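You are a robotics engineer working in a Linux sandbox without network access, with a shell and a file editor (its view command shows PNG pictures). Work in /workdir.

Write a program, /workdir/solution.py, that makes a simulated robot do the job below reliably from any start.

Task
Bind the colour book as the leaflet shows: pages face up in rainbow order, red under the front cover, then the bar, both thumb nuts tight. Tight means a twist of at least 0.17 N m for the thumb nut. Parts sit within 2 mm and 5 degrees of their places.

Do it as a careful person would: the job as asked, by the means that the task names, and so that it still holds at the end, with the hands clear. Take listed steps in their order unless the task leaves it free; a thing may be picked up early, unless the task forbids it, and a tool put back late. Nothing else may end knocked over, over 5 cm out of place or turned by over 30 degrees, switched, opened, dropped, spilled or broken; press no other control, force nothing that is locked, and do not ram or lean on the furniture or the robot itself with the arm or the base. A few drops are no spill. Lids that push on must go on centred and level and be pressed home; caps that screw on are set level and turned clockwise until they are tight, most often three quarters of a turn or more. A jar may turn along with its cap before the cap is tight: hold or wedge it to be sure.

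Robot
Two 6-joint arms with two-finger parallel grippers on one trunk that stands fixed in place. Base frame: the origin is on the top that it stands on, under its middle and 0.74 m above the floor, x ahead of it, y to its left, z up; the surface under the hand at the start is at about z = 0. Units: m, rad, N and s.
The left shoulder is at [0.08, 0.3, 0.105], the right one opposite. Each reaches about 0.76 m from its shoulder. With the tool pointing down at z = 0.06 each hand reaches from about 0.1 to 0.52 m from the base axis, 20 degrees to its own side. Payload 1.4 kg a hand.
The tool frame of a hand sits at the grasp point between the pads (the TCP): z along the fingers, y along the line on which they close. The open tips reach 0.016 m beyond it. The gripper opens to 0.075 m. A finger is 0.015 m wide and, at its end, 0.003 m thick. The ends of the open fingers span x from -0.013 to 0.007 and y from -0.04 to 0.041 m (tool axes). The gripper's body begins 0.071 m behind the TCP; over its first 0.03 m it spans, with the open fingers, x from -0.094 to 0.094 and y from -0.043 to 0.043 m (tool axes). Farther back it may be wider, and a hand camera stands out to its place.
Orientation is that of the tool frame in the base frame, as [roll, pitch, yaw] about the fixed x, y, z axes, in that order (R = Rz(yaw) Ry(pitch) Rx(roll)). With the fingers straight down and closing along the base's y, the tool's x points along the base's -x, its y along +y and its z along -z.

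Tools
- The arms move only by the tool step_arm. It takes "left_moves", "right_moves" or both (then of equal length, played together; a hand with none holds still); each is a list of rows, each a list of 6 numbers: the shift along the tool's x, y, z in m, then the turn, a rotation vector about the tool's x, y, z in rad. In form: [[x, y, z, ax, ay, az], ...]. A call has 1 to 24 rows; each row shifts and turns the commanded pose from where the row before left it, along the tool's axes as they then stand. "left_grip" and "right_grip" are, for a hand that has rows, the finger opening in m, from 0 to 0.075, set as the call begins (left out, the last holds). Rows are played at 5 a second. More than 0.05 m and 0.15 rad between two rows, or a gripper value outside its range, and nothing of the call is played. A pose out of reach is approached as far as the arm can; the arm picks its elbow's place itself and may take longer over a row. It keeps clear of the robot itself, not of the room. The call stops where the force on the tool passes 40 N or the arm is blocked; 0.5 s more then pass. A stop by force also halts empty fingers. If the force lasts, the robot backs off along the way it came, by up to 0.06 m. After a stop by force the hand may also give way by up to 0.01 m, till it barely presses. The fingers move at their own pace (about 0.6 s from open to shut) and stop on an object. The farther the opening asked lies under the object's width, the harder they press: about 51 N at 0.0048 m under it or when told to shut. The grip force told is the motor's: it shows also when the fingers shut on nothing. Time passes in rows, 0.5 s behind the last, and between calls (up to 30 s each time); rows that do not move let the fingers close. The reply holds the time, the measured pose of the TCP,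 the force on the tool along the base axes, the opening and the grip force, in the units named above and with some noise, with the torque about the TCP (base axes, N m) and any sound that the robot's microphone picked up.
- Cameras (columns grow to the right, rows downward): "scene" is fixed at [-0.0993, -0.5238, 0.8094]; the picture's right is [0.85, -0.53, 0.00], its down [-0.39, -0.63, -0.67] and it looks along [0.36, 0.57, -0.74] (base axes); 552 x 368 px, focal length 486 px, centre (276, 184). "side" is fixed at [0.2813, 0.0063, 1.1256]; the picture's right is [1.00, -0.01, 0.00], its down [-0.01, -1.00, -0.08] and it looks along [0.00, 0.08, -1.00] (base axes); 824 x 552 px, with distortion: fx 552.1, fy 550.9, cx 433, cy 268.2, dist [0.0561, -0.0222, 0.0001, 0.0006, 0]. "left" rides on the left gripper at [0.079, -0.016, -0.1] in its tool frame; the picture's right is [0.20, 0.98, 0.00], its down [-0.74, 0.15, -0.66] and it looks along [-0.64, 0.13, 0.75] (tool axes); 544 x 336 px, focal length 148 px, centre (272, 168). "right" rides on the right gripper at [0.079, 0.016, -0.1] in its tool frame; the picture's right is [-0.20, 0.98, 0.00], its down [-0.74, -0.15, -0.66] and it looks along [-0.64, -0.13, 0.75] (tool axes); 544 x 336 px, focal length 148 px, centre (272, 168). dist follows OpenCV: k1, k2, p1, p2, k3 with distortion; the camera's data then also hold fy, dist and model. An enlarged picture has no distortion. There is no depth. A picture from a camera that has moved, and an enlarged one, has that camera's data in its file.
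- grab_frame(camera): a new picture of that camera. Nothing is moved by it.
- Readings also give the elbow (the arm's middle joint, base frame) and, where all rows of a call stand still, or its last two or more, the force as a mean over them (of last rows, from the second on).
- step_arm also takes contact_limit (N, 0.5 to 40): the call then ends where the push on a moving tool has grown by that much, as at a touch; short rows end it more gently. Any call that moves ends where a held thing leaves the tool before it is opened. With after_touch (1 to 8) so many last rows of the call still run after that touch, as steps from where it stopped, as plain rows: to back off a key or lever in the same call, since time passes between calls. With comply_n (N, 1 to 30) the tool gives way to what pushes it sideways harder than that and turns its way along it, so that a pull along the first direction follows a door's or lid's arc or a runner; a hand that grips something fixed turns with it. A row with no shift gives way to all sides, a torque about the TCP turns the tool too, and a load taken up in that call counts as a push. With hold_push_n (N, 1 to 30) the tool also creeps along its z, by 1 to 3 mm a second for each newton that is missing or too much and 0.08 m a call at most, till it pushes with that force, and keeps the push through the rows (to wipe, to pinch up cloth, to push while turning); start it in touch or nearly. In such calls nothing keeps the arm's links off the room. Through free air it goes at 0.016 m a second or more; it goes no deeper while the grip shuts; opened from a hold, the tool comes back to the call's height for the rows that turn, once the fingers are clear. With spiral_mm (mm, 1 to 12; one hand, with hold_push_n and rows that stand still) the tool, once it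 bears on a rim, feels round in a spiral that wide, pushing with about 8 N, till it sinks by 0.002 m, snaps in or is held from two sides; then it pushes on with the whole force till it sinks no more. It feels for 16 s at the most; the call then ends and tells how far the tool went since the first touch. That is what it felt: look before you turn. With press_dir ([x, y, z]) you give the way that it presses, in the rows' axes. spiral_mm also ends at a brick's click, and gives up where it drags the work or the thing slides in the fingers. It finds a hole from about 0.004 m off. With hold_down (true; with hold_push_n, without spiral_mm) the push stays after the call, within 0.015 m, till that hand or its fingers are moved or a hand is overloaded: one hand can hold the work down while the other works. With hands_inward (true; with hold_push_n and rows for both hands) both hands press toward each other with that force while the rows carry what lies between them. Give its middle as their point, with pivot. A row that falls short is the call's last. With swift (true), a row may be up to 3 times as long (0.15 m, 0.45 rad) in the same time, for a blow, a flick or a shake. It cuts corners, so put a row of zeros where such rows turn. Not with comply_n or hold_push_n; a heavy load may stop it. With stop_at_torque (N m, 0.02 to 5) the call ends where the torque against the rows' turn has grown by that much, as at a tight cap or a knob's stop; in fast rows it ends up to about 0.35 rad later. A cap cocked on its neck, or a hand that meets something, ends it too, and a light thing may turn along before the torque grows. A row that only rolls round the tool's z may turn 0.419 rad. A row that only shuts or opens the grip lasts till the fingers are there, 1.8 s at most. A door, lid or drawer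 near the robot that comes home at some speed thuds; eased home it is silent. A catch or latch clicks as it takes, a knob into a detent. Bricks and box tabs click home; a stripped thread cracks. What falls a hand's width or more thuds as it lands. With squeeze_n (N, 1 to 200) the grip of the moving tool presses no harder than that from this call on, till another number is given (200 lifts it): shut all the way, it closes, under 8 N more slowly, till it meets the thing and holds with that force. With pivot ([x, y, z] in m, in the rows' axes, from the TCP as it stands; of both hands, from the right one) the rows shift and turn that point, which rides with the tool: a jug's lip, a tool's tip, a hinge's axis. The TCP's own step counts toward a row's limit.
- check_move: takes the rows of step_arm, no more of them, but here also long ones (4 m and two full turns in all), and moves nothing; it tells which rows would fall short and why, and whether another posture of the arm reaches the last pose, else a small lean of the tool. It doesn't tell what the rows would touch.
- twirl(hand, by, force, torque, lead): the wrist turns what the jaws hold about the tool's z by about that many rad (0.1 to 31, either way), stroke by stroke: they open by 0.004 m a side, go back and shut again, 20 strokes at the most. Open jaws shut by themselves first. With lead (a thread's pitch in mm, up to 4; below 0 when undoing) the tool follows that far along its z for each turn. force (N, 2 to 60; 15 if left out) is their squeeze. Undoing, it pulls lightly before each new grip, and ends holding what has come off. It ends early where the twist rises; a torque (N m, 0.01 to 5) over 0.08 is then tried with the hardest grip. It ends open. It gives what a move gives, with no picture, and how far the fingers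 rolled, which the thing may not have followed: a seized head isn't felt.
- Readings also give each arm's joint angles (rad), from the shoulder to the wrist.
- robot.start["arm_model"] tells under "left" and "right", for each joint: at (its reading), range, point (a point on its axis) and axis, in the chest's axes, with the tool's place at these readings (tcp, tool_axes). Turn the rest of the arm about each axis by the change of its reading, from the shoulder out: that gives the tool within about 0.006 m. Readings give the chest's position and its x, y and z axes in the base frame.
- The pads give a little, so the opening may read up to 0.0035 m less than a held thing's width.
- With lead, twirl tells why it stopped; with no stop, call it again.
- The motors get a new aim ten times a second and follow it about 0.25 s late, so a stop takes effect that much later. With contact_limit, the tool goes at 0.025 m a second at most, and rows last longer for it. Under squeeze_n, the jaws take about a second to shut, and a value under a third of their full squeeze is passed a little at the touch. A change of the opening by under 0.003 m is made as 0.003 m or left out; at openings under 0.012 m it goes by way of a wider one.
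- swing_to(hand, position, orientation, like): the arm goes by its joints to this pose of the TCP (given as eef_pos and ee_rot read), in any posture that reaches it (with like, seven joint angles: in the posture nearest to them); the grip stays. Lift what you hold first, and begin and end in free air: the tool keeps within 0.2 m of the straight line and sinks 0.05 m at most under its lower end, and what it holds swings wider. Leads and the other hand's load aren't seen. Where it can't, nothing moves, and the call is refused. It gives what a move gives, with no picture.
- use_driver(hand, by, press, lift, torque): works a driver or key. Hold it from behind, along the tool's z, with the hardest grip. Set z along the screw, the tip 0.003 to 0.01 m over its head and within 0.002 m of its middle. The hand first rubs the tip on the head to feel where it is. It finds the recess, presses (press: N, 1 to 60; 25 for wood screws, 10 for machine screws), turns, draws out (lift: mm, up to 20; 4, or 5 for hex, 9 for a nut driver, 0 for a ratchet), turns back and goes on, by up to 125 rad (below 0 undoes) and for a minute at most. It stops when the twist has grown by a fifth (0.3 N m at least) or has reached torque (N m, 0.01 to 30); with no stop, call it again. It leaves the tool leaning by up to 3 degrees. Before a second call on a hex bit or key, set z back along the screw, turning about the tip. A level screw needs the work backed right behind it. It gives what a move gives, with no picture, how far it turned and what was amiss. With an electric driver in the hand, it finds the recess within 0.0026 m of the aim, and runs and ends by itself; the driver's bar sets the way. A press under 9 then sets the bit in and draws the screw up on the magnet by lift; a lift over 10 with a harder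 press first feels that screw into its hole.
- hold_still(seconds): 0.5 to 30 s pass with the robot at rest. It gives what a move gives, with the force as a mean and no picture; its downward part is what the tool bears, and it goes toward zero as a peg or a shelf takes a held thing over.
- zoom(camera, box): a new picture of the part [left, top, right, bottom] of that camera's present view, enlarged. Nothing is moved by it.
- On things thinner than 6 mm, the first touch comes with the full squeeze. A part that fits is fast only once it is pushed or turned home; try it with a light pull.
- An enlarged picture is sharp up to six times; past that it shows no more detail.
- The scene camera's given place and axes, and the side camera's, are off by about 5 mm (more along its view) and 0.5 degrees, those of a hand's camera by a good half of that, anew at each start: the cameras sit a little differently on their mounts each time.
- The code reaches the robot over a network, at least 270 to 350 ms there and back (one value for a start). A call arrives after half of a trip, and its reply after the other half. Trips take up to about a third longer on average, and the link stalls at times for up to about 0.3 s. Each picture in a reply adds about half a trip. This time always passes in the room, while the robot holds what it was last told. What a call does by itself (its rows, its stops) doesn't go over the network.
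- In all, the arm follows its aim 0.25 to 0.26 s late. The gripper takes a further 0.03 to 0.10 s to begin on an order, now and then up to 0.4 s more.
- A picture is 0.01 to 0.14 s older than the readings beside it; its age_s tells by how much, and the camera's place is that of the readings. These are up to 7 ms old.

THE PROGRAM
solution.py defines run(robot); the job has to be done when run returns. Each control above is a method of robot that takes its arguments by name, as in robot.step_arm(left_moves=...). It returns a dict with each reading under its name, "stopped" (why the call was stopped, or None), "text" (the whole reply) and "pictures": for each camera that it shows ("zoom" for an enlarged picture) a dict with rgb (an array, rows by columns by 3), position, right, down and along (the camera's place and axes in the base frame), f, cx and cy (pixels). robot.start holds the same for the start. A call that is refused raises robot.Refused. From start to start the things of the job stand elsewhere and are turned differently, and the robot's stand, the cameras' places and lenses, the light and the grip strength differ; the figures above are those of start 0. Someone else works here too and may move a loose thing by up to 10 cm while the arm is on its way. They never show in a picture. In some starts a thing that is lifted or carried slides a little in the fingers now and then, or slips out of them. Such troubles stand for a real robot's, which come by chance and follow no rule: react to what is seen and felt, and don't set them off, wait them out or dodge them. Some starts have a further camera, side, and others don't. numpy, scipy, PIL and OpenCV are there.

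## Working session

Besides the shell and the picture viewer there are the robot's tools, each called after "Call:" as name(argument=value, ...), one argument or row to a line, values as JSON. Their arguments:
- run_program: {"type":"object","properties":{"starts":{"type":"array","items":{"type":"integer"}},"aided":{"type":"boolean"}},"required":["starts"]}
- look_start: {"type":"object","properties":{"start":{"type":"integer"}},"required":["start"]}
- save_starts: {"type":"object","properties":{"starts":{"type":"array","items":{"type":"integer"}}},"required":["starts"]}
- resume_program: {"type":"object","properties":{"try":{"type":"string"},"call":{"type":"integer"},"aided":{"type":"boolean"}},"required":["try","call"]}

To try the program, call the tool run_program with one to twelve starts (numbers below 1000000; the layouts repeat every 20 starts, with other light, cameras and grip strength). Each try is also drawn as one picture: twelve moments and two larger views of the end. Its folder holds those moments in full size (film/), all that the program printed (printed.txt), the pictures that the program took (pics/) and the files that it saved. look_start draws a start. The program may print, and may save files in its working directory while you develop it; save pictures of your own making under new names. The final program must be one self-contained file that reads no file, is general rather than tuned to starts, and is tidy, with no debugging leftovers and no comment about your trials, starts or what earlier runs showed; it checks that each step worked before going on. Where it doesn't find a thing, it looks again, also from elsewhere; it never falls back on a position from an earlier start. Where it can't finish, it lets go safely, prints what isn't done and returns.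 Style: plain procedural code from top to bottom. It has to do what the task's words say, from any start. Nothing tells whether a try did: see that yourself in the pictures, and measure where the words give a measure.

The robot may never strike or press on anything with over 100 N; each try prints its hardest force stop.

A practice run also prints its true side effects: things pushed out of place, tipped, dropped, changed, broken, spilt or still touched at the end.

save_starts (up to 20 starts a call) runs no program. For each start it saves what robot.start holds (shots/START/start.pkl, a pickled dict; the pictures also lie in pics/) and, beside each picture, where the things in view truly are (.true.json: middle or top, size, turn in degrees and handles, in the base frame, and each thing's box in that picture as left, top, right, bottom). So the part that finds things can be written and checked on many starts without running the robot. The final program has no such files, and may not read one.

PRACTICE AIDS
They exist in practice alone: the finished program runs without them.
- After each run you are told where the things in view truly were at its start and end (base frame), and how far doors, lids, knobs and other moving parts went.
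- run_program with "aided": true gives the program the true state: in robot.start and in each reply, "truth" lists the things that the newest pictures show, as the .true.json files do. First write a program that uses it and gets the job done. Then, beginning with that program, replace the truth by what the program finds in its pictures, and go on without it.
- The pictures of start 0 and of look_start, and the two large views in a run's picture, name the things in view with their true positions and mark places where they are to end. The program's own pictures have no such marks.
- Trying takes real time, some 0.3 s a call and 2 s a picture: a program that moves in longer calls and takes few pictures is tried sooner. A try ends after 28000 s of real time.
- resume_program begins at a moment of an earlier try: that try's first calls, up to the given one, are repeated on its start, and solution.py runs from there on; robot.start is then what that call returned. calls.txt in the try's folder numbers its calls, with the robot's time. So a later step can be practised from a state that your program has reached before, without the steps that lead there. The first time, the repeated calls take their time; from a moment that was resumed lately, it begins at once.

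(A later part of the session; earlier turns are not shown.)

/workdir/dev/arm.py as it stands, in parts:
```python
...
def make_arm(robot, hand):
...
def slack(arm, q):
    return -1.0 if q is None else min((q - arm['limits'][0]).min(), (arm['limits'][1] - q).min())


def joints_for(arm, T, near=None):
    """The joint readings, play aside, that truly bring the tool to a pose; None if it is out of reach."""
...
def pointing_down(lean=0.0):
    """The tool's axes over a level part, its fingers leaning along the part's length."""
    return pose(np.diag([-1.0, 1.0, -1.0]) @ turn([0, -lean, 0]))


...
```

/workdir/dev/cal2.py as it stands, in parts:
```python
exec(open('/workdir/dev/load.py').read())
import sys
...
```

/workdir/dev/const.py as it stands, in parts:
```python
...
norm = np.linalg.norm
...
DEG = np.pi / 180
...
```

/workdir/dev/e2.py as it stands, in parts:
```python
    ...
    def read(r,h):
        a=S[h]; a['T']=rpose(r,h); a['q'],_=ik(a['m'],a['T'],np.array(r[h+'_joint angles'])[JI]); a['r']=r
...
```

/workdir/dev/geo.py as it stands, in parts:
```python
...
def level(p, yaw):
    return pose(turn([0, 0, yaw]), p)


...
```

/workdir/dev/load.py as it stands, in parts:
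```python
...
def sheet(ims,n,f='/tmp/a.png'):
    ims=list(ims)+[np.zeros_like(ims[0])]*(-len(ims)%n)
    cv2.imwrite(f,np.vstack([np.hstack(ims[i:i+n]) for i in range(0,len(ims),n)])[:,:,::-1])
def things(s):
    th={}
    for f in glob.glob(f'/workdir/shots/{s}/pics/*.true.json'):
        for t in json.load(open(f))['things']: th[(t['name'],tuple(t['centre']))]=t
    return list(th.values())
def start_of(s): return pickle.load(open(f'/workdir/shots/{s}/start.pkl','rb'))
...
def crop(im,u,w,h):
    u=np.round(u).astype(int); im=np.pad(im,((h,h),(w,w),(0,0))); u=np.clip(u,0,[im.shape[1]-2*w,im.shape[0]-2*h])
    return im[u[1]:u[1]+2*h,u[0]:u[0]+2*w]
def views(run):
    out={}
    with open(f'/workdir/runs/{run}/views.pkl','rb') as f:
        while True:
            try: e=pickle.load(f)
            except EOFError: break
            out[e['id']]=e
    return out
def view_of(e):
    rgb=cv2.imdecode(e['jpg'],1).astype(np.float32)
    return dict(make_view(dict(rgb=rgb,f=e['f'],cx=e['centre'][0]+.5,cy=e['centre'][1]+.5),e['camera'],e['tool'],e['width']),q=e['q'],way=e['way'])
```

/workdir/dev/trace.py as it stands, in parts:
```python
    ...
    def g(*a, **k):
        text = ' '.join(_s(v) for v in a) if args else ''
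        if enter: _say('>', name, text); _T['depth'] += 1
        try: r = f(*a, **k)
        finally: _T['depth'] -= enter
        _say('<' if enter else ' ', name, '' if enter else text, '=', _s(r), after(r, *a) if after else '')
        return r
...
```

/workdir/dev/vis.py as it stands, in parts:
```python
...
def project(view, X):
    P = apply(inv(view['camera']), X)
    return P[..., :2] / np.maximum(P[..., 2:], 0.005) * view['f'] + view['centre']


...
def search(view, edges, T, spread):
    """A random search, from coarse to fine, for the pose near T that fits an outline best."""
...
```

Call:
run_program(
  starts=[3,8,11],
)

```text
start 3: the program ran to its end; ended at 1108 s after 790 calls; force stops 0; side effects: none; picture: runs/017_start3/film.png
truly, at the start (base frame, m): back cover middle [0.337, 0.001, 0.024], turned -90.0 degrees; pink page middle [0.354, 0.223, 0.016], turned 1.0 degrees; purple page middle [0.39, -0.411, 0.016], turned 0.0 degrees; blue page middle [0.39, -0.159, 0.016], turned 0.0 degrees; green page middle [0.349, 0.391, 0.016], turned 1.0 degrees; yellow page middle [0.356, 0.139, 0.016], turned 1.0 degrees; orange page middle [0.39, -0.327, 0.016], turned 0.0 degrees; red page middle [0.351, 0.307, 0.016], turned 1.0 degrees; front cover middle [0.39, -0.243, 0.016], turned 0.0 degrees; binding bar middle [0.229, 0.212, 0.01], turned -89.0 degrees; thumb nut middle [0.265, -0.175, 0.012], turned 180.0 degrees; thumb nut middle [0.265, -0.245, 0.012], turned 180.0 degrees; right page board middle [0.35, -0.285, 0.007], turned -90.0 degrees; left page board middle [0.313, 0.264, 0.007], turned -89.0 degrees; blue t-shirt middle [0.611, 0.389, 0.036], its own corners (two of the hem, then the upper outer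 ends) [[0.532, 0.385, 0.005], [0.604, 0.393, 0.005], [0.66, 0.291, 0.005], [0.556, 0.466, 0.005]], the middle of its top edge [0.695, 0.367, 0.009], 21% lying open; washing basket middle [0.608, 0.38, 0.03], turned -90.0 degrees
truly, at the end (base frame, m): back cover middle [0.331, 0.01, 0.024], turned -88.0 degrees; pink page middle [0.331, 0.01, 0.006], turned -88.0 degrees; purple page middle [0.331, 0.01, 0.009], turned -88.0 degrees; blue page middle [0.331, 0.01, 0.012], turned -88.0 degrees; green page middle [0.331, 0.01, 0.015], turned -88.0 degrees; yellow page middle [0.331, 0.011, 0.018], turned -89.0 degrees; orange page middle [0.331, 0.011, 0.021], turned -88.0 degrees; red page middle [0.331, 0.011, 0.024], turned -89.0 degrees; front cover middle [0.331, 0.011, 0.027], turned -89.0 degrees; binding bar middle [0.349, 0.01, 0.033], turned -88.0 degrees; thumb nut middle [0.265, -0.175, 0.012], turned 180.0 degrees; thumb nut middle [0.265, -0.245, 0.012], turned 180.0 degrees; right page board middle [0.35, -0.285, 0.007], turned -90.0 degrees; left page board middle [0.313, 0.264, 0.007], turned -89.0 degrees; blue t-shirt middle [0.611, 0.389, 0.036], its own corners (two of the hem, then the upper outer ends) [[0.532, 0.385, 0.005], [0.604, 0.393, 0.005], [0.66, 0.291, 0.005], [0.556, 0.466, 0.005]], the middle of its top edge [0.695, 0.367, 0.009], 21% lying open; washing basket middle [0.608, 0.38, 0.03], turned -90.0 degrees

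start 8: the program ran to its end; ended at 1328 s after 996 calls; force stops 0; side effects: cb bar is still touched; picture: runs/017_start8/film.png
truly, at the start (base frame, m): back cover middle [0.348, 0.075, 0.024], turned -92.0 degrees; pink page middle [0.396, 0.322, 0.016], turned -1.0 degrees; purple page middle [0.39, -0.316, 0.016], turned 0.0 degrees; blue page middle [0.391, -0.064, 0.016], turned 0.0 degrees; green page middle [0.398, 0.49, 0.016], turned -1.0 degrees; yellow page middle [0.395, 0.238, 0.016], turned -1.0 degrees; orange page middle [0.39, -0.232, 0.016], turned 0.0 degrees; red page middle [0.397, 0.406, 0.016], turned -1.0 degrees; front cover middle [0.391, -0.148, 0.016], turned 0.0 degrees; binding bar middle [0.27, 0.315, 0.01], turned -91.0 degrees; thumb nut middle [0.266, -0.079, 0.012], turned 180.0 degrees; thumb nut middle [0.259, -0.138, 0.012], turned -16.0 degrees; left page board middle [0.356, 0.364, 0.007], turned -91.0 degrees; right page board middle [0.35, -0.189, 0.007], turned -90.0 degrees; colour book leaflet middle [0.601, 0.081, 0.133], turned -91.0 degrees; washing basket middle [0.608, 0.48, 0.03], turned -90.0 degrees
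truly, at the end (base frame, m): back cover middle [0.354, 0.072, 0.024], turned -90.0 degrees; pink page middle [0.354, 0.072, 0.006], turned -90.0 degrees; purple page middle [0.353, 0.072, 0.009], turned -90.0 degrees; blue page middle [0.354, 0.072, 0.012], turned -89.0 degrees; green page middle [0.353, 0.072, 0.015], turned -90.0 degrees; yellow page middle [0.354, 0.073, 0.018], turned -90.0 degrees; orange page middle [0.354, 0.072, 0.021], turned -90.0 degrees; red page middle [0.353, 0.072, 0.024], turned -90.0 degrees; front cover middle [0.353, 0.072, 0.028], turned -90.0 degrees; binding bar middle [0.297, 0.412, 0.107], turned 25.0 degrees; thumb nut middle [0.266, -0.079, 0.012], turned 180.0 degrees; thumb nut middle [0.259, -0.138, 0.012], turned -16.0 degrees; left page board middle [0.356, 0.364, 0.007], turned -91.0 degrees; right page board middle [0.35, -0.189, 0.007], turned -90.0 degrees; blue t-shirt middle [0.612, 0.489, 0.036], its own corners (two of the hem, then the upper outer ends) [[0.533, 0.483, 0.005], [0.605, 0.492, 0.005], [0.663, 0.391, 0.005], [0.557, 0.565, 0.005]], the middle of its top edge [0.697, 0.467, 0.009], 21% lying open; washing basket middle [0.61, 0.479, 0.03], turned -89.0 degrees
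Not done: bar

start 11: the program ran to its end; ended at 850 s after 585 calls; force stops 0; side effects: none; picture: runs/017_start11/film.png
truly, at the start (base frame, m): back cover middle [0.294, 0.207, 0.024], turned -91.0 degrees; pink page middle [0.339, 0.426, 0.016], turned 1.0 degrees; purple page middle [0.34, -0.211, 0.016], turned 0.0 degrees; blue page middle [0.34, 0.041, 0.016], turned 0.0 degrees; green page middle [0.336, 0.594, 0.016], turned 1.0 degrees; yellow page middle [0.34, 0.342, 0.016], turned 1.0 degrees; orange page middle [0.34, -0.127, 0.016], turned 0.0 degrees; red page middle [0.338, 0.51, 0.016], turned 1.0 degrees; front cover middle [0.34, -0.043, 0.016], turned 0.0 degrees; binding bar middle [0.214, 0.416, 0.01], turned -89.0 degrees; thumb nut middle [0.215, 0.025, 0.012], turned 180.0 degrees; thumb nut middle [0.232, -0.055, 0.012], turned 94.0 degrees; colour book leaflet middle [0.57, 0.199, 0.133], turned -91.0 degrees; left page board middle [0.298, 0.467, 0.007], turned -89.0 degrees; right page board middle [0.3, -0.085, 0.007], turned -90.0 degrees; washing basket middle [0.558, 0.58, 0.03], turned -90.0 degrees
truly, at the end (base frame, m): back cover middle [0.279, 0.213, 0.024], turned -93.0 degrees; pink page middle [0.279, 0.212, 0.006], turned -93.0 degrees; purple page middle [0.279, 0.212, 0.009], turned -93.0 degrees; blue page middle [0.279, 0.212, 0.012], turned -93.0 degrees; green page middle [0.279, 0.212, 0.015], turned -93.0 degrees; yellow page middle [0.279, 0.212, 0.018], turned -93.0 degrees; orange page middle [0.279, 0.213, 0.021], turned -93.0 degrees; red page middle [0.279, 0.212, 0.024], turned -93.0 degrees; front cover middle [0.278, 0.213, 0.027], turned -93.0 degrees; binding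 bar middle [0.297, 0.211, 0.033], turned 87.0 degrees; thumb nut middle [0.215, 0.025, 0.012], turned -180.0 degrees; thumb nut middle [0.232, -0.055, 0.012], turned 94.0 degrees; left page board middle [0.298, 0.467, 0.007], turned -89.0 degrees; washing basket middle [0.56, 0.579, 0.03], turned -89.0 degrees; blue t-shirt middle [0.563, 0.589, 0.036], its own corners (two of the hem, then the upper outer ends) [[0.483, 0.583, 0.005], [0.555, 0.592, 0.005], [0.613, 0.491, 0.005], [0.507, 0.665, 0.005]], the middle of its top edge [0.647, 0.567, 0.009], 21% lying open; colour book leaflet middle [0.57, 0.199, 0.133], turned -91.0 degrees
```

```bash
cd /workdir; cat > dev/stat.py <<'E'
import sys,re,glob
for run in sys.argv[1:]:
  for d in sorted(glob.glob(f'/workdir/runs/{run}*')):
    out=[];n=0
    for l in open(d+'/trace.txt'):
        w=l.split()
        if len(w)<3: continue
        if '> add_layer' in l or '> add_nut' in l: out.append('\n %s@%s/%s:'%(re.sub(r'.*\] +','',l).split()[0],w[0],w[1]))
        elif w[2] in('tip_through_hole','tips_in_holes'): n+=1; k=w[2]=='tips_in_holes'; out+=['(blind)'] if ' None' in l else []
        elif w[2]=='lower_shoulder' and n: out.append('%s%d'%('L' if k else 'T',n)); n=0
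        elif '< slide_on' in l: out.append('ok' if 'True' in l else 'FAIL'); n=0
        elif '< sight_posts' in l and 'None' in l: out.append('NOSIGHT')
        elif '> relay' in l: out.append('relay')
        elif '> find' in l: out.append('FIND')
        elif '< pick' in l and 'False' in l: out.append('NOPICK')
        elif w[2] in('STOP','SOUND'): out.append(' '.join(w[2:8]))
    print(d.split('/')[-1],' '.join(out))
E
python3 dev/stat.py 017
```

```text
017_start11 
 pink@101/123: T7 L2 ok 
 purple@137/174: relay T9 L3 ok 
 blue@190/265: T6 L4 ok 
 green@228/322: FIND T5 L1 ok 
 yellow@277/392: T3 L11 ok 
 orange@324/459: relay T11 L8 ok 
 red@392/567: T4 L3 ok 
 front@426/621: NOPICK T3 L5 ok 
 bar@467/687: T8 L2 L1 L1 L1 L1 L14 FAIL T7 L6 ok
017_start3 
 pink@92/116: T3 L9 ok 
 purple@134/174: relay NOPICK FIND T5 L1 ok 
 blue@185/268: relay T5 L13 ok 
 green@251/373: T4 T2 L10 ok 
 yellow@302/444: T3 L14 L6 ok 
 orange@367/530: relay T1 L11 L1 ok 
 red@424/625: T4 L7 FAIL T3 L8 L3 L4 ok 
 front@514/744: relay T7 L4 L9 L4 L2 L1 ok 
 bar@603/875: T3 FAIL T5 T6 FAIL T3 L7 L4 L3 L5 L4 L4 FAIL T9 L10 L1 L7 ok
017_start8 
 pink@102/120: T8 L2 L1 L1 L1 L1 L1 FAIL T7 L7 ok 
 purple@190/230: relay T8 L3 ok 
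 blue@241/318: relay T6 L7 ok 
 green@297/412: T4 L5 L6 L13 ok 
 yellow@372/507: T5 (blind) FAIL T6 L5 L1 L6 L2 ok 
 orange@451/610: relay T14 L14 L8 ok 
 red@556/758: T1 T14 L14 L9 ok 
 front@654/880: relay T7 L5 ok 
 bar@707/968: T9 T2 FAIL T5 (blind) FAIL T10 (blind) FAIL T10 (blind) FAIL T8 (blind) FAIL T3 (blind) FAIL T5 (blind) FAIL T7 (blind) FAIL T12 (blind) FAIL T9 (blind) FAIL T2 T1 (blind) FAIL T5 (blind) FAIL
```

```bash
cd /workdir && f() { awk -v a=$2 -v b=$3 '$1>=a && $1<=b' runs/017_start$1/trace.txt | grep -E "tip_through|tips_in|lower_sh|check_load L  =|pass_rim" | sed -E 's/ +/ /g; s/tip_through_hole = \(.*\) M/T/; s/tips_in_holes = \(.*\) M/L/' | awk '/check_load/{c=$0; next} /lower_sh/{print; getline; print; next} {print}' | cut -c1-130; }; f 8 102 155; echo; f 8 470 535 | head -42
```

```text
 112 140 > pass_rim L (351.7 74.9 5.8 y-91.3 t0.0) 0 2
 113 140 T [ 0.2 -2.7 4.1 -0.2 -2.7 4.1]
 115 142 T [ 0. -1.1 3. -0.3 -1.1 2.1]
 117 144 T [ 0.9 -0.2 3.4 0.5 -0.1 2.2]
 119 146 T [ 0.9 -0.2 3.3 0.6 -0.2 1.9]
 121 148 T [ 0.9 -0.2 3.3 0.6 -0.2 1.9]
 123 150 T [ 0.9 -0.2 3.3 0.5 -0.2 1.9]
 125 152 T [ 0.8 -0.3 3.2 0.6 -0.3 2. ]
 127 154 T [ 0.7 -0.2 3.5 0.4 -0.2 2.4]
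 128 157 lower_shoulder L 0.0075 = True z [44.7 41.9] F[-6. 5.9 -0.4]
 129 157 < pass_rim = (352.1 74.3 5.8 y-91.3 t0.0) 
 130 160 > pass_rim L (351.5 75.5 5.8 y-91.6 t0.0) 0.0110 6
 131 160 L [-0. 0.3 -9.4 -0.8 0.3 -9.4]
 133 162 L [ 0.3 -0.3 -9.5 0.1 -0.3 -9.4]
 134 165 lower_shoulder L 0.0056 = True z [39.1 39. ] F[-4. 2.8 1.7]
 136 165 L [ 0.3 -0.3 -9.6 0.1 -0.3 -9.6]
 137 168 lower_shoulder L 0.0054 = True z [39.2 39. ] F[-5.9 4.7 1.8]
 139 168 L [ 0.4 -0.3 -9.5 0.1 -0.3 -9.7]
 140 171 lower_shoulder L 0.0055 = True z [39.3 39. ] F[-3. 1.7 2.8]
 142 171 L [ 0.3 -0.3 -9.3 0.1 -0.3 -9.5]
 143 175 lower_shoulder L 0.0057 = True z [39.4 39.1] F[-2.1 2.4 2.5]
 145 175 L [ 0.3 -0.2 -9. 0.1 -0.2 -9.2]
 146 178 lower_shoulder L 0.0060 = True z [39.3 38.9] F[-6.6 5.6 2.2]
 148 178 L [ 0.4 -0.2 -9. 0.2 -0.2 -9.3]
 149 181 lower_shoulder L 0.0060 = True z [39.3 38.9] F[-4.9 3.7 2. ]
 150 181 < pass_rim = None 
 154 189 > pass_rim L (353.6 73.1 5.9 y-91.4 t0.0) 0 2
 155 189 T [ 0.5 -1.5 2.9 0.2 -1.5 3. ]

 473 665 > pass_rim L (349.0 79.9 6.4 y-91.3 t0.0) 0 2
 474 665 T [-0.2 -0.7 3.5 -0.2 -0.7 3.6]
 476 667 T [-0.1 -0.8 3.2 -0.1 -0.8 3.3]
 478 669 T [-0.2 -0.8 3.2 -0.1 -0.8 3.4]
 480 671 T [0.7 0.3 4.1 0.7 0.3 3.7]
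 482 673 T [0.5 0.5 2.5 0.6 0.5 1.7]
 484 676 T [0.5 0.5 2.6 0.6 0.5 1.8]
 486 678 T [0.5 0.5 2.6 0.6 0.5 1.8]
 488 680 T [0.5 0.5 2.6 0.6 0.5 1.8]
 490 682 T [-0.3 -0.6 1.6 -0.3 -0.6 1.5]
 492 684 T [-0.4 -0.5 1.8 -0.4 -0.5 1.7]
 494 686 T [-0.4 -0.5 1.8 -0.3 -0.5 1.6]
 496 688 T [-0.3 -0.5 1.7 -0.3 -0.5 1.6]
 498 690 T [-0.4 -0.5 1.8 -0.3 -0.5 1.6]
 500 692 T [0.6 0.5 2.3 0.7 0.5 1.5]
 502 697 lower_shoulder L 0.0064 = True z [44.9 42.3] F[-5.1 4.4 -0.3]
 503 697 < pass_rim = (349.1 80.2 6.4 y-91.3 t0.0) 
 504 699 > pass_rim L (349.2 81.6 6.4 y-91.3 t0.0) 0.0110 6
 505 699 L [ 0.7 0.7 -11.1 0.3 0.7 -11. ]
 507 701 L [ 0.6 0.8 -10.7 0.8 0.8 -11.1]
 509 704 L [ 0.5 0.7 -10.9 0.8 0.7 -11.3]
 511 706 L [ 0.9 0.7 -10. 0.8 0.7 -10.1]
 513 708 L [ 0.9 0.7 -7.3 0.6 0.8 -6.6]
 515 710 L [ 0.9 0.6 -7.7 0.6 0.6 -7. ]
 517 712 L [-0.5 -0.6 -8. 0.4 -0.7 -7.1]
 519 715 L [-0.4 -0.6 -8.1 0. -0.6 -7.2]
 521 717 L [ 0.1 -1. -8.4 0. -1. -7.5]
 523 719 L [ 0.1 -1.1 -8.5 0. -1.1 -7.6]
 525 721 L [ 0.9 0.6 -7.8 0.6 0.6 -6.9]
 527 723 L [ 0.9 0.6 -7.7 0.5 0.6 -6.9]
 529 726 L [-0.3 0.4 -7.9 0.2 0.4 -6.9]
 531 728 L [ 0. 0.8 -8. 0.4 0.8 -6.9]
 533 732 lower_shoulder L 0.0077 = True z [38. 38.2] F[-7.7 4.7 1. ]
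 535 732 L [ -0.5 0.3 -11.5 -0.6 0.3 -12.2]
```

```bash
cd /workdir && cat > /tmp/v.py <<'E'
exec(open('/workdir/dev/load.py').read())
import re
np.set_printoptions(precision=1,suppress=True,linewidth=200)
for run,a,b in (('017_start8',474,500),('017_start8',113,127),('017_start11',297,322)):
    V=views(run); q0=None
    for l in open(f'/workdir/runs/{run}/trace.txt'):
        w=l.split()
        if len(w)>2 and w[2] in('tip_through_hole','tips_in_holes') and a<=int(w[0])<=b:
            e=V[int(w[0])]; q0=e['q'] if q0 is None else q0
            print(w[0],((e['q']-q0)*1e3),e['way'].astype(int),l[l.index('M'):].strip())
    print()
E
python3 /tmp/v.py; grep calibrate\ L runs/017_start8/trace.txt | tail -1
```

```text
474 [0. 0. 0. 0. 0. 0.] [-1  1 -1  1  1 -1] M [-0.2 -0.7  3.5 -0.2 -0.7  3.6]
476 [ 1.4 -0.3  1.5 -3.4  0.8  1.5] [-1  1 -1  1  1 -1] M [-0.1 -0.8  3.2 -0.1 -0.8  3.3]
478 [ 1.1 -0.2  1.1 -2.6  0.8  1.7] [-1  1 -1  1  1 -1] M [-0.2 -0.8  3.2 -0.1 -0.8  3.4]
480 [ 1.1 -0.5  0.7 -3.2  9.   1.4] [-1  1 -1  1  1 -1] M [0.7 0.3 4.1 0.7 0.3 3.7]
482 [ 0.7  5.   0.3 -2.2  4.2  1. ] [-1  1 -1  1 -1 -1] M [0.5 0.5 2.5 0.6 0.5 1.7]
484 [ 1.   4.   1.2 -3.   4.6  1.8] [-1  1 -1  1 -1 -1] M [0.5 0.5 2.6 0.6 0.5 1.8]
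486 [ 0.7  4.5  0.3 -1.8  3.3  1.8] [-1  1 -1  1 -1 -1] M [0.5 0.5 2.6 0.6 0.5 1.8]
488 [ 1.1  4.5  0.4 -1.9  3.3  2. ] [-1  1 -1  1 -1 -1] M [0.5 0.5 2.6 0.6 0.5 1.8]
490 [ 0.9  4.9  0.8 -4.2 -4.7  1.7] [-1  1 -1  1 -1 -1] M [-0.3 -0.6  1.6 -0.3 -0.6  1.5]
492 [ 1.4  4.5  0.7 -2.4  0.9  1.8] [-1  1 -1  1  1 -1] M [-0.4 -0.5  1.8 -0.4 -0.5  1.7]
494 [ 1.   4.4  1.  -3.1  0.9  1.7] [-1  1 -1  1  1 -1] M [-0.4 -0.5  1.8 -0.3 -0.5  1.6]
496 [ 1.   4.5  1.  -3.1  1.4  1.8] [-1  1 -1  1  1 -1] M [-0.3 -0.5  1.7 -0.3 -0.5  1.6]
498 [ 0.7  4.9  0.3 -2.   1.4  1.5] [-1  1 -1  1  1 -1] M [-0.4 -0.5  1.8 -0.3 -0.5  1.6]
500 [ 1.   4.8  1.2 -3.   9.4  1.5] [-1  1 -1  1  1 -1] M [0.6 0.5 2.3 0.7 0.5 1.5]

113 [0. 0. 0. 0. 0. 0.] [-1  1 -1  1  1 -1] M [ 0.2 -2.7  4.1 -0.2 -2.7  4.1]
115 [1.7 4.3 1.2 2.8 6.2 5.8] [-1  1 -1  1  1  1] M [ 0.  -1.1  3.  -0.3 -1.1  2.1]
117 [ 1.9  4.5  1.1 -0.9 13.   4.9] [-1  1 -1  1  1  1] M [ 0.9 -0.2  3.4  0.5 -0.1  2.2]
119 [ 0.6  4.   2.8 -0.4  8.2  4.7] [-1  1 -1  1 -1  1] M [ 0.9 -0.2  3.3  0.6 -0.2  1.9]
121 [ 1.6  3.9  2.9 -0.6  8.2  5.1] [-1  1 -1  1 -1  1] M [ 0.9 -0.2  3.3  0.6 -0.2  1.9]
123 [ 2.3  4.2  2.6 -0.2  8.2  5.2] [-1  1 -1  1 -1  1] M [ 0.9 -0.2  3.3  0.5 -0.2  1.9]
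125 [ 0.9  3.5  3.3 -1.7  6.6  5. ] [-1  1 -1  1 -1  1] M [ 0.8 -0.3  3.2  0.6 -0.3  2. ]
127 [ 1.6  4.6  0.  -0.1  5.9  5.4] [-1  1 -1  1 -1  1] M [ 0.7 -0.2  3.5  0.4 -0.2  2.4]

297 [0. 0. 0. 0. 0. 0.] [-1 -1  1 -1  1 -1] M [ 0.3  0.  -8.9  0.9  0.  -9.1]
299 [-1.1  0.1 -1.1  4.7 -1.7 -7.3] [-1 -1  1  1 -1 -1] M [ 0.7  0.2 -8.3  0.3  0.2 -9.1]
301 [ 3.1  0.8 -0.1  0.4 -1.  -4.5] [-1 -1  1 -1 -1 -1] M [ 0.8  0.1 -8.6  0.9  0.1 -9.4]
303 [ 2.4  0.7 -0.   2.5 -1.4 -6. ] [-1 -1  1  1 -1 -1] M [ 0.8  0.1 -8.7  0.2  0.1 -9.4]
305 [ 1.5  0.8 -0.2  0.2 -2.9 -3. ] [-1 -1  1 -1 -1  1] M [ 0.7  0.  -8.8  0.1  0.1 -9.4]
307 [-0.5  1.4 -0.5 -0.2 -3.3  1.3] [-1 -1  1 -1 -1  1] M [ 0.2  0.  -8.9  0.1  0.1 -9.4]
309 [ 1.9  1.2 -1.3  1.   0.1  0.5] [-1 -1  1 -1 -1  1] M [ 0.1  0.2 -8.5  0.1  0.2 -9.3]
311 [ 0.3  0.8 -1.2 -0.1 -1.5 -1.4] [-1 -1  1 -1 -1 -1] M [ 0.6  0.  -8.4  0.9  0.  -9.1]
313 [ 1.9  1.2 -1.7  3.4 -2.2 -1.1] [-1 -1  1  1 -1 -1] M [ 0.6  0.  -8.3  0.9  0.  -9. ]
315 [ 1.   1.2 -1.2  1.  -2.5 -5.3] [-1 -1  1  1 -1 -1] M [ 0.8 -0.1 -8.5  1.  -0.1 -9. ]
317 [ 2.6  1.2 -0.3  0.3 -2.3 -6. ] [-1 -1  1  1 -1 -1] M [ 0.8 -0.1 -8.5  0.9 -0.1 -9.1]

 101   111     calibrate L = None (15, [6, 12, -8, -30, 15, 37, -4, 0, 0, -2, -3, -1, -3, 0, -2, -3, -17, 8, 0, 0, 0, -1, -1, 0])
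```

```bash
cd /workdir && awk '$1>=707' runs/017_start8/trace.txt | grep -E "measure_posts|lower_sh|check_load|tips_in|sight_posts  =" | sed -E 's/ +/ /g; s/\[[-0-9. ]*\] \[[01]\] =/=/' | awk '/lower_sh/{print p; print; n=4; next} n>0{print; n--} {p=$0}' | cut -c1-190 | sed -n 1,22p; cat > /tmp/v.py <<'E'
exec(open('/workdir/dev/load.py').read())
import re
V=views('017_start8'); ims=[]
L=open('/workdir/runs/017_start8/trace.txt').read().split('\n')
ids=[int(l.split()[0]) for l in L if 'tips_in_holes' in l and 'None' in l and int(l.split()[0])>707]
for i in ids[:2]:
    v=view_of(V[i]); ims.append(v['rgb'].astype(np.uint8))
sheet(ims,2)
E
python3 /tmp/v.py
```

```text
 735 1007 measure_posts v735 (349.2 80.6 5.1 y-89.2 t0.0) = posts[(349.0 81.1 5.1 y-89.2 t0.0) [0.98, 0.0] n[16, 0]] 
 736 1010 lower_shoulder L 0.0076 = True z [49.6 48.4] F[-8.7 5.8 0.2]
 737 1010 check_load L = v737 (1.5 -0.2 -8.3 y0.1 t2.0) w17.0 z [49.1 48.4] F[0 0 0]
 738 1010 measure_posts v738 (349.0 81.1 5.1 y-89.2 t0.0) = posts[(349.1 81.5 5.1 y-89.2 t0.0) [0.98, 0.0] n[21, 0]] 
 740 1012 measure_posts v740 (349.1 81.5 5.1 y-89.2 t0.0) = posts[(349.0 81.5 5.1 y-89.2 t0.0) [0.98, 0.0] n[20, 0]] 
 740 1012 measure_posts v740 (349.1 81.5 5.1 y-89.2 t0.0) = posts[(349.0 81.5 5.1 y-89.2 t0.0) [0.98, 0.0] n[20, 0]] 
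 741 1015 lower_shoulder L 0.0059 = True z [49. 48.1] F[-8.8 6.6 1. ]
 742 1015 check_load L = v742 (1.5 -0.3 -8.2 y0.1 t2.5) w17.0 z [49.2 48.4] F[0 0 0]
 745 1020 check_load L = v745 (1.5 -0.3 -8.1 y0.1 t2.6) w17.0 z [52. 51.2] F[0 0 0]
 745 1020 measure_posts v745 (349.7 81.3 5.0 y-89.2 t0.0) [2.5 2.5 0.8 3. 3. 5. ] = posts[(349.6 81.1 5.1 y-89.2 t0.0) [0.81, 0.0] n[52, 0]] 
 745 1020 < sight_posts = (349.5 81.1 5.1 y-89.2 t0.0) 
 755 1031 measure_posts v755 (348.8 81.5 5.1 y-89.2 t0.0) = posts[(348.9 81.4 5.1 y-89.2 t0.0) [0.98, 0.0] n[21, 0]] 
 756 1034 lower_shoulder L 0.0064 = True z [43.8 41.7] F[-4.6 4.1 -1.7]
 757 1034 check_load L = v757 (1.4 -0.3 -7.9 y0.2 t3.3) w17.0 z [44.2 42.1] F[0 0 0]
 759 1036 check_load L = v759 (1.2 -0.4 -7.7 y0.1 t3.6) w17.0 z [39.9 39.2] F[0 0 0]
 759 1036 measure_posts v759 (348.6 82.0 5.1 y-89.4 t0.0) [ 0.8 0.8 0.4 2. 2. 10. ] = posts[(348.7 81.7 5.2 y-90.2 t0.0) [0.73, 0.41] n[52, 40]] 
 759 1036 tips_in_holes = (348.7 81.7 5.2 y-90.2 t0.0) M [-0.8 0.6 -8.4 0.6 0.6 -9. ]
 786 1068 measure_posts v786 (350.1 80.2 5.0 y-89.2 t0.0) = posts[(350.0 80.3 5.0 y-89.2 t0.0) [0.98, 0.0] n[18, 0]] 
 787 1070 lower_shoulder L 0.0076 = True z [42.5 41.3] F[-4.6 2.5 -1.7]
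 788 1070 check_load L = v788 (1.1 -0.3 -7.4 y0.2 t0.8) w17.0 z [43.6 41.9] F[0 0 0]
 790 1073 check_load L = v790 (1.4 -0.4 -7.9 y0.1 t1.8) w17.0 z [39. 38.] F[0 0 0]
 790 1073 measure_posts v790 (349.6 82.0 5.0 y-88.9 t0.0) [ 0.8 0.8 0.4 2. 2. 10. ] = posts[(349.8 81.3 5.1 y-89.2 t0.0) [0.64, 0.39] n[52, 40]] 
```

View /tmp/a.png

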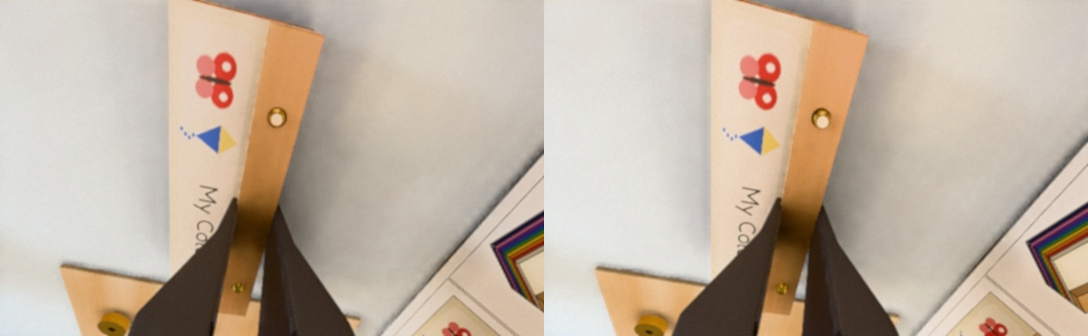

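```bash
cd /workdir && cat > /tmp/v.py <<'E'
exec(open('/workdir/dev/load.py').read())
import re
ims=[]
for run in ('017_start3','017_start11','017_start8'):
    V=views(run); got=[]
    for l in open(f'/workdir/runs/{run}/trace.txt'):
        m=re.search(r'measure v(\d+) nut .*fit\[nut \(([-\d. ]+) y',l)
        if m and V[int(m[1])]['f']>500:
            v=view_of(V[int(m[1])]); p=np.array(m[2].split(),float)/1e3
            got.append((norm(p-v['camera'][:3,3]),int(m[1]),p,l))
    got.sort(key=lambda g:g[0])
    for d,i,p,l in got[:2]:
        v=view_of(V[i]); ims.append(crop(v['rgb'].astype(np.uint8),project(v,p-[0,0,.004]),100,100))
    if run.endswith('11'):
        for d,i,p,l in got: print(p,l[l.index(' s['):].strip())
sheet(ims,6)
print([t for t in things(0) if 'nut' in t['name']][0])
class R: pass
r=R(); r.start=start_of(0)
A=[make_arm(r,h) for h in('left','right')]
print(A[0]['limits'])
for x,y in ((.37,-.055),(.37,-.02),(.37,0.02),(.37,.05),(.36,.1),(.315,.16),(.315,.26)):
    print(x,y,[''.join('%d'%min(9,max(0,slack(a,joints_for(a,level([x,y,.045],h*DEG)@pointing_down(0)))*20+.99)) for h in range(-180,180,15)) for a in A])
E
python3 /tmp/v.py
```

```text
[ 0.217 -0.449  0.015] s[0.3, 0.55] h0.00 hs0.04 c(27 0.57 0.50)]
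[0.296 0.386 0.01 ] s[0.21, 0.3] h-0.03 hs0.21 c(32 0.51 0.82)]
[ 0.228 -0.051  0.019] s[0.3, 0.91] h0.42 hs0.99 c(40 0.92 0.60)]
[0.216 0.025 0.019] s[0.67, 0.79] h0.51 hs1.00 c(39 0.94 0.71)]
[0.307 0.005 0.017] s[0.31, 0.37] h0.04 hs0.15 c(32 0.51 0.83)]
[ 0.376 -0.513  0.012] s[0.22, 0.29] h0.01 hs0.18 c(214 0.03 0.60)]
[0.412 0.382 0.003] s[0.24, 0.3] h0.01 hs0.08 c(31 0.55 0.85)]
[0.21  0.031 0.018] s[0.58, 0.89] h0.54 hs0.99 c(40 0.88 0.61)]
[0.49  0.173 0.011] s[0.24, 0.35] h-0.00 hs0.10 c(25 0.20 0.86)]
[ 0.413 -0.004  0.007] s[0.34, 0.38] h-0.01 hs0.10 c(32 0.54 0.80)]
[0.216 0.021 0.017] s[0.41, 0.98] h0.49 hs0.99 c(43 0.92 0.55)]
[ 0.414 -0.163  0.012] s[0.24, 0.35] h-0.05 hs0.03 c(30 0.60 0.71)]
[0.405 0.471 0.012] s[0.24, 0.4] h-0.06 hs0.30 c(24 0.69 0.60)]
[0.55  0.117 0.031] s[0.23, 0.5] h0.31 hs0.18 c(40 0.86 0.73)]
[0.38  0.053 0.02 ] s[0.24, 0.31] h0.62 hs0.50 c(216 0.68 0.76)]
[ 0.402 -0.246  0.013] s[0.22, 0.28] h0.16 hs0.29 c(13 0.56 0.47)]
[ 0.388 -0.082  0.024] s[0.2, 0.31] h-0.10 hs0.29 c(30 0.59 0.67)]
[0.214 0.034 0.018] s[0.62, 0.89] h0.69 hs1.00 c(38 0.74 0.81)]
[ 0.414 -0.069  0.009] s[0.23, 0.27] h-0.03 hs0.26 c(31 0.56 0.56)]
[ 0.396  0.538 -0.006] s[0.26, 0.51] h-0.22 hs0.44 c(9 0.51 0.96)]
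{'name': 'thumb nut', 'centre': [0.249, -0.084, 0.012], 'size': [0.025, 0.025, 0.012], 'yaw': 60.0, 'tilt': 0, 'foot_top_z': [0.006, 0.018]}
[[-2.583 -1.536  0.035 -1.536  0.035 -2.059]
 [ 3.019  2.059  3.054  1.536  3.107  2.059]]
0.37 -0.055 ['035420000000013450000000', '000000049887776677788950']
0.37 -0.02 ['027654332223345671000000', '000000038776655555667860']
0.37 0.02 ['006876655555667783000000', '000000017654332223345672']
0.37 0.05 ['005988776666778894000000', '000000005432000000013453']
0.36 0.1 ['003999998888999996000000', '000000003000000000000003']
0.315 0.16 ['002899999999999998300000', '000000000000000000000000']
0.315 0.26 ['000069999999999999950000', '000000000000000000000000']
```

View /tmp/a.png

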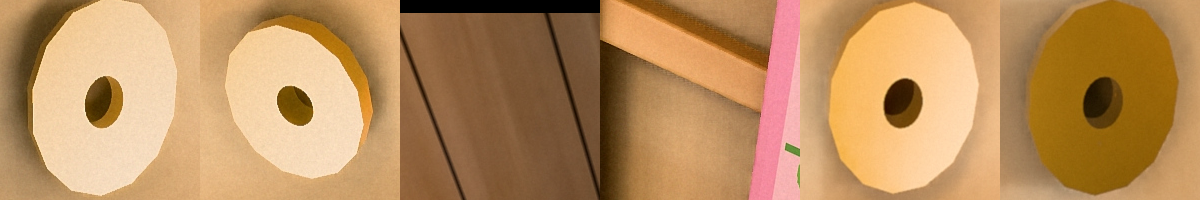

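```bash
cd /workdir; ls; ls dev; wc -l dev/*.py; cat build.sh; cat dev/const.py dev/geo.py
```

```text
__pycache__
build.sh
dev
mont.py
pics
runs
shots
solution.py
start0
arm.py
cal1.py
cal2.py
const.py
det.py
e1.py
e2.py
e3.py
e4.py
e5.py
e6.py
e7.py
e8.py
geo.py
hand.py
kin.py
load.py
seek.py
stat.py
trace.py
vis.py
vis0.py
  335 dev/arm.py
   41 dev/cal1.py
   45 dev/cal2.py
   57 dev/const.py
   98 dev/det.py
   37 dev/e1.py
   70 dev/e2.py
   85 dev/e3.py
  111 dev/e4.py
   27 dev/e5.py
   45 dev/e6.py
   50 dev/e7.py
   16 dev/e8.py
   57 dev/geo.py
  333 dev/hand.py
   42 dev/kin.py
   35 dev/load.py
  149 dev/seek.py
   17 dev/stat.py
   66 dev/trace.py
  228 dev/vis.py
   27 dev/vis0.py
 1971 total
cd /workdir/dev; cat $(for f in "$@"; do echo $f.py; done) > ../solution.py; python3 -m py_compile ../solution.py
"""Binds the colour book: threads the pages, the front cover and the bar on the posts, and tightens both nuts.

Each hand's camera finds the parts by their outlines, and the same sightings calibrate the arms.
Units are m, rad, N and s. Poses are 4 x 4 matrices in the base frame.
"""
import cv2
import numpy as np
from scipy.optimize import linear_sum_assignment
from scipy.spatial.transform import Rotation

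inv = np.linalg.inv
norm = np.linalg.norm
MM = 0.001
DEG = np.pi / 180

# The kit. The layers are listed from the back cover up, as the leaflet shows them.
LAYERS = ['pink page', 'purple page', 'blue page', 'green page', 'yellow page', 'orange page', 'red page',
          'front cover', 'bar']
NUTS = ['first nut', 'second nut']
HUE_AND_SATURATION = {'pink page': (-20, 0.42), 'purple page': (-80, 0.58), 'blue page': (-143, 0.68),
                      'green page': (110, 0.58), 'yellow page': (41, 0.68), 'orange page': (24, 0.78),
                      'red page': (5, 0.85), 'front cover': (36, 0.25)}
SIZE = {'page': (0.150, 0.054, 0.003), 'front cover': (0.150, 0.054, 0.004), 'back cover': (0.150, 0.054, 0.005),
        'bar': (0.150, 0.018, 0.008), 'nut': (0.0246, 0.0246, 0.012)}
LAID_OUT_ON = {'page': 0.014, 'front cover': 0.014, 'back cover': 0.0, 'bar': 0.006, 'nut': 0.006}
HOLE_X, HOLE_Y, HOLE_RADIUS, BORE_RADIUS = 0.048, 0.018, 0.0035, 0.0032
POST_RADIUS, POST_LENGTH, THREAD_LENGTH, TIP_RADIUS, CHAMFER = 0.00295, 0.043, 0.011, 0.002, 0.0015

# The robot. A finger's outline is given from its inner face, in tool axes.
JOINTS = [0, 1, 3, 4, 5, 6]
FRICTION = np.array([[-5, -21, -19, -18, -16, -16], [5, 17, 14, 16, 16, 15]]) / 1000
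FRICTION_MARGIN, LEAST_CREEP = np.array([2, 2, 2, 4, 4, 4]) / 1000, 0.0018
ERROR_MEAN = np.r_[np.zeros(6), -0.003, -0.001, 0, -0.001, -0.002, -0.0015, np.zeros(12)]
ERROR_SPREAD = np.r_[[0.025] * 5, 0.05, 0.002, 0.001, 0.0005, 0.001, 0.002, 0.001, [6 * MM] * 3, 0.01, 0.025, 0.025,
                     [0.5 * MM] * 3, [0.006] * 3]
FINGER = MM * np.array([[6.1, 25.1, -55.3], [5.8, 7.7, -13.3], [5.7, 2.9, 13.6], [6.0, 0.5, 15.7],
                        [-6.4, 0.0, 13.4], [-60.6, 2.4, -48.0]])
FINGER_EDGES = [(12, 0.3, 0.95), (14, 0.0, 1.0), (1, 0.5, 0.5), (3, 0.2, 0.8), (14, 0.02, 0.6)]
PALM = np.array([[x, y, z] for x, z in ((-0.08, -0.056), (0.02, -0.064), (0.02, -0.12), (-0.08, -0.12))
                 for y in (-0.06, 0.06)])
OPEN, SQUEEZE, TRAVEL_HEIGHT = 0.075, 35, 0.08

# How each kind is handled: how far below its top the fingertips go, and where it waits beside the posts.
GRIP_DEPTH = {'page': 0.0055, 'front cover': 0.0065, 'bar': 0.0062, 'nut': 0.009}
HOVER, ASIDE, CLEARANCE = 0.035, 0.0155, 0.0022

# Places to look from, for the left arm: distance from its shoulder, bearing and the tool's heading in degrees.
VIEWPOINTS = [(0.27, 0, 0), (0.30, 35, 10), (0.18, 5, 35), (0.21, -35, -50), (0.32, -35, 0), (0.33, -42, -85),
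              (0.30, -62, -55), (0.17, -45, -30), (0.34, -10, 40), (0.34, 15, -40), (0.21, 55, 55), (0.35, 45, 90)]
SURVEYED = 6

# Pictures. Spreads tell how far a guessed pose may be off, as shifts and turns.
OPPONENT = np.array([[0.2, 0.7, 0.4], [0.2, -0.7, 0.4], [0.2, 0, -0.8]], np.float32)
FAINT_EDGE, EDGE_NOISE = 2.5, 0.8
ROUGH = np.array([6 * MM, 6 * MM, 7 * MM, 0.05, 0.05, 0.06])
NEAR = np.array([3 * MM, 3 * MM, 2 * MM, 0.03, 0.03, 0.03])
HALF_TURN = np.diag([-1.0, -1.0, 1.0, 1.0])


# ---------------------------------------------------------------- poses

def turn(vector):
    return cv2.Rodrigues(np.asarray(vector, float))[0]


def turn_of(R):
    return Rotation.from_matrix(R).as_rotvec()


def pose(R=np.eye(3), p=(0, 0, 0)):
    T = np.eye(4)
    T[:3, :3], T[:3, 3] = R, p
    return T


def shift(x=0.0, y=0.0, z=0.0):
    return pose(p=(x, y, z))


def level(p, yaw):
    return pose(turn([0, 0, yaw]), p)


def yaw_of(T):
    return np.arctan2(T[1, 0], T[0, 0])


def tilt_of(T):
    return np.arccos(min(1.0, abs(T[2, 2])))


def wrap(angle):
    return (angle + np.pi) % (2 * np.pi) - np.pi


def apply(T, X):
    return np.asarray(X) @ T[:3, :3].T + T[:3, 3]


def gap(A, B):
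    """The shift and turn, in base axes, that lead from pose B to pose A."""
    return np.r_[A[:3, 3] - B[:3, 3], turn_of(A[:3, :3] @ B[:3, :3].T)]


def moved(T, d):
    return pose(turn(d[3:]) @ T[:3, :3], T[:3, 3] + d[:3])


def distance(A, B):
    return norm((A - B)[:2, 3])


def levelled(T):
    return level(T[:3, 3], yaw_of(T))
```

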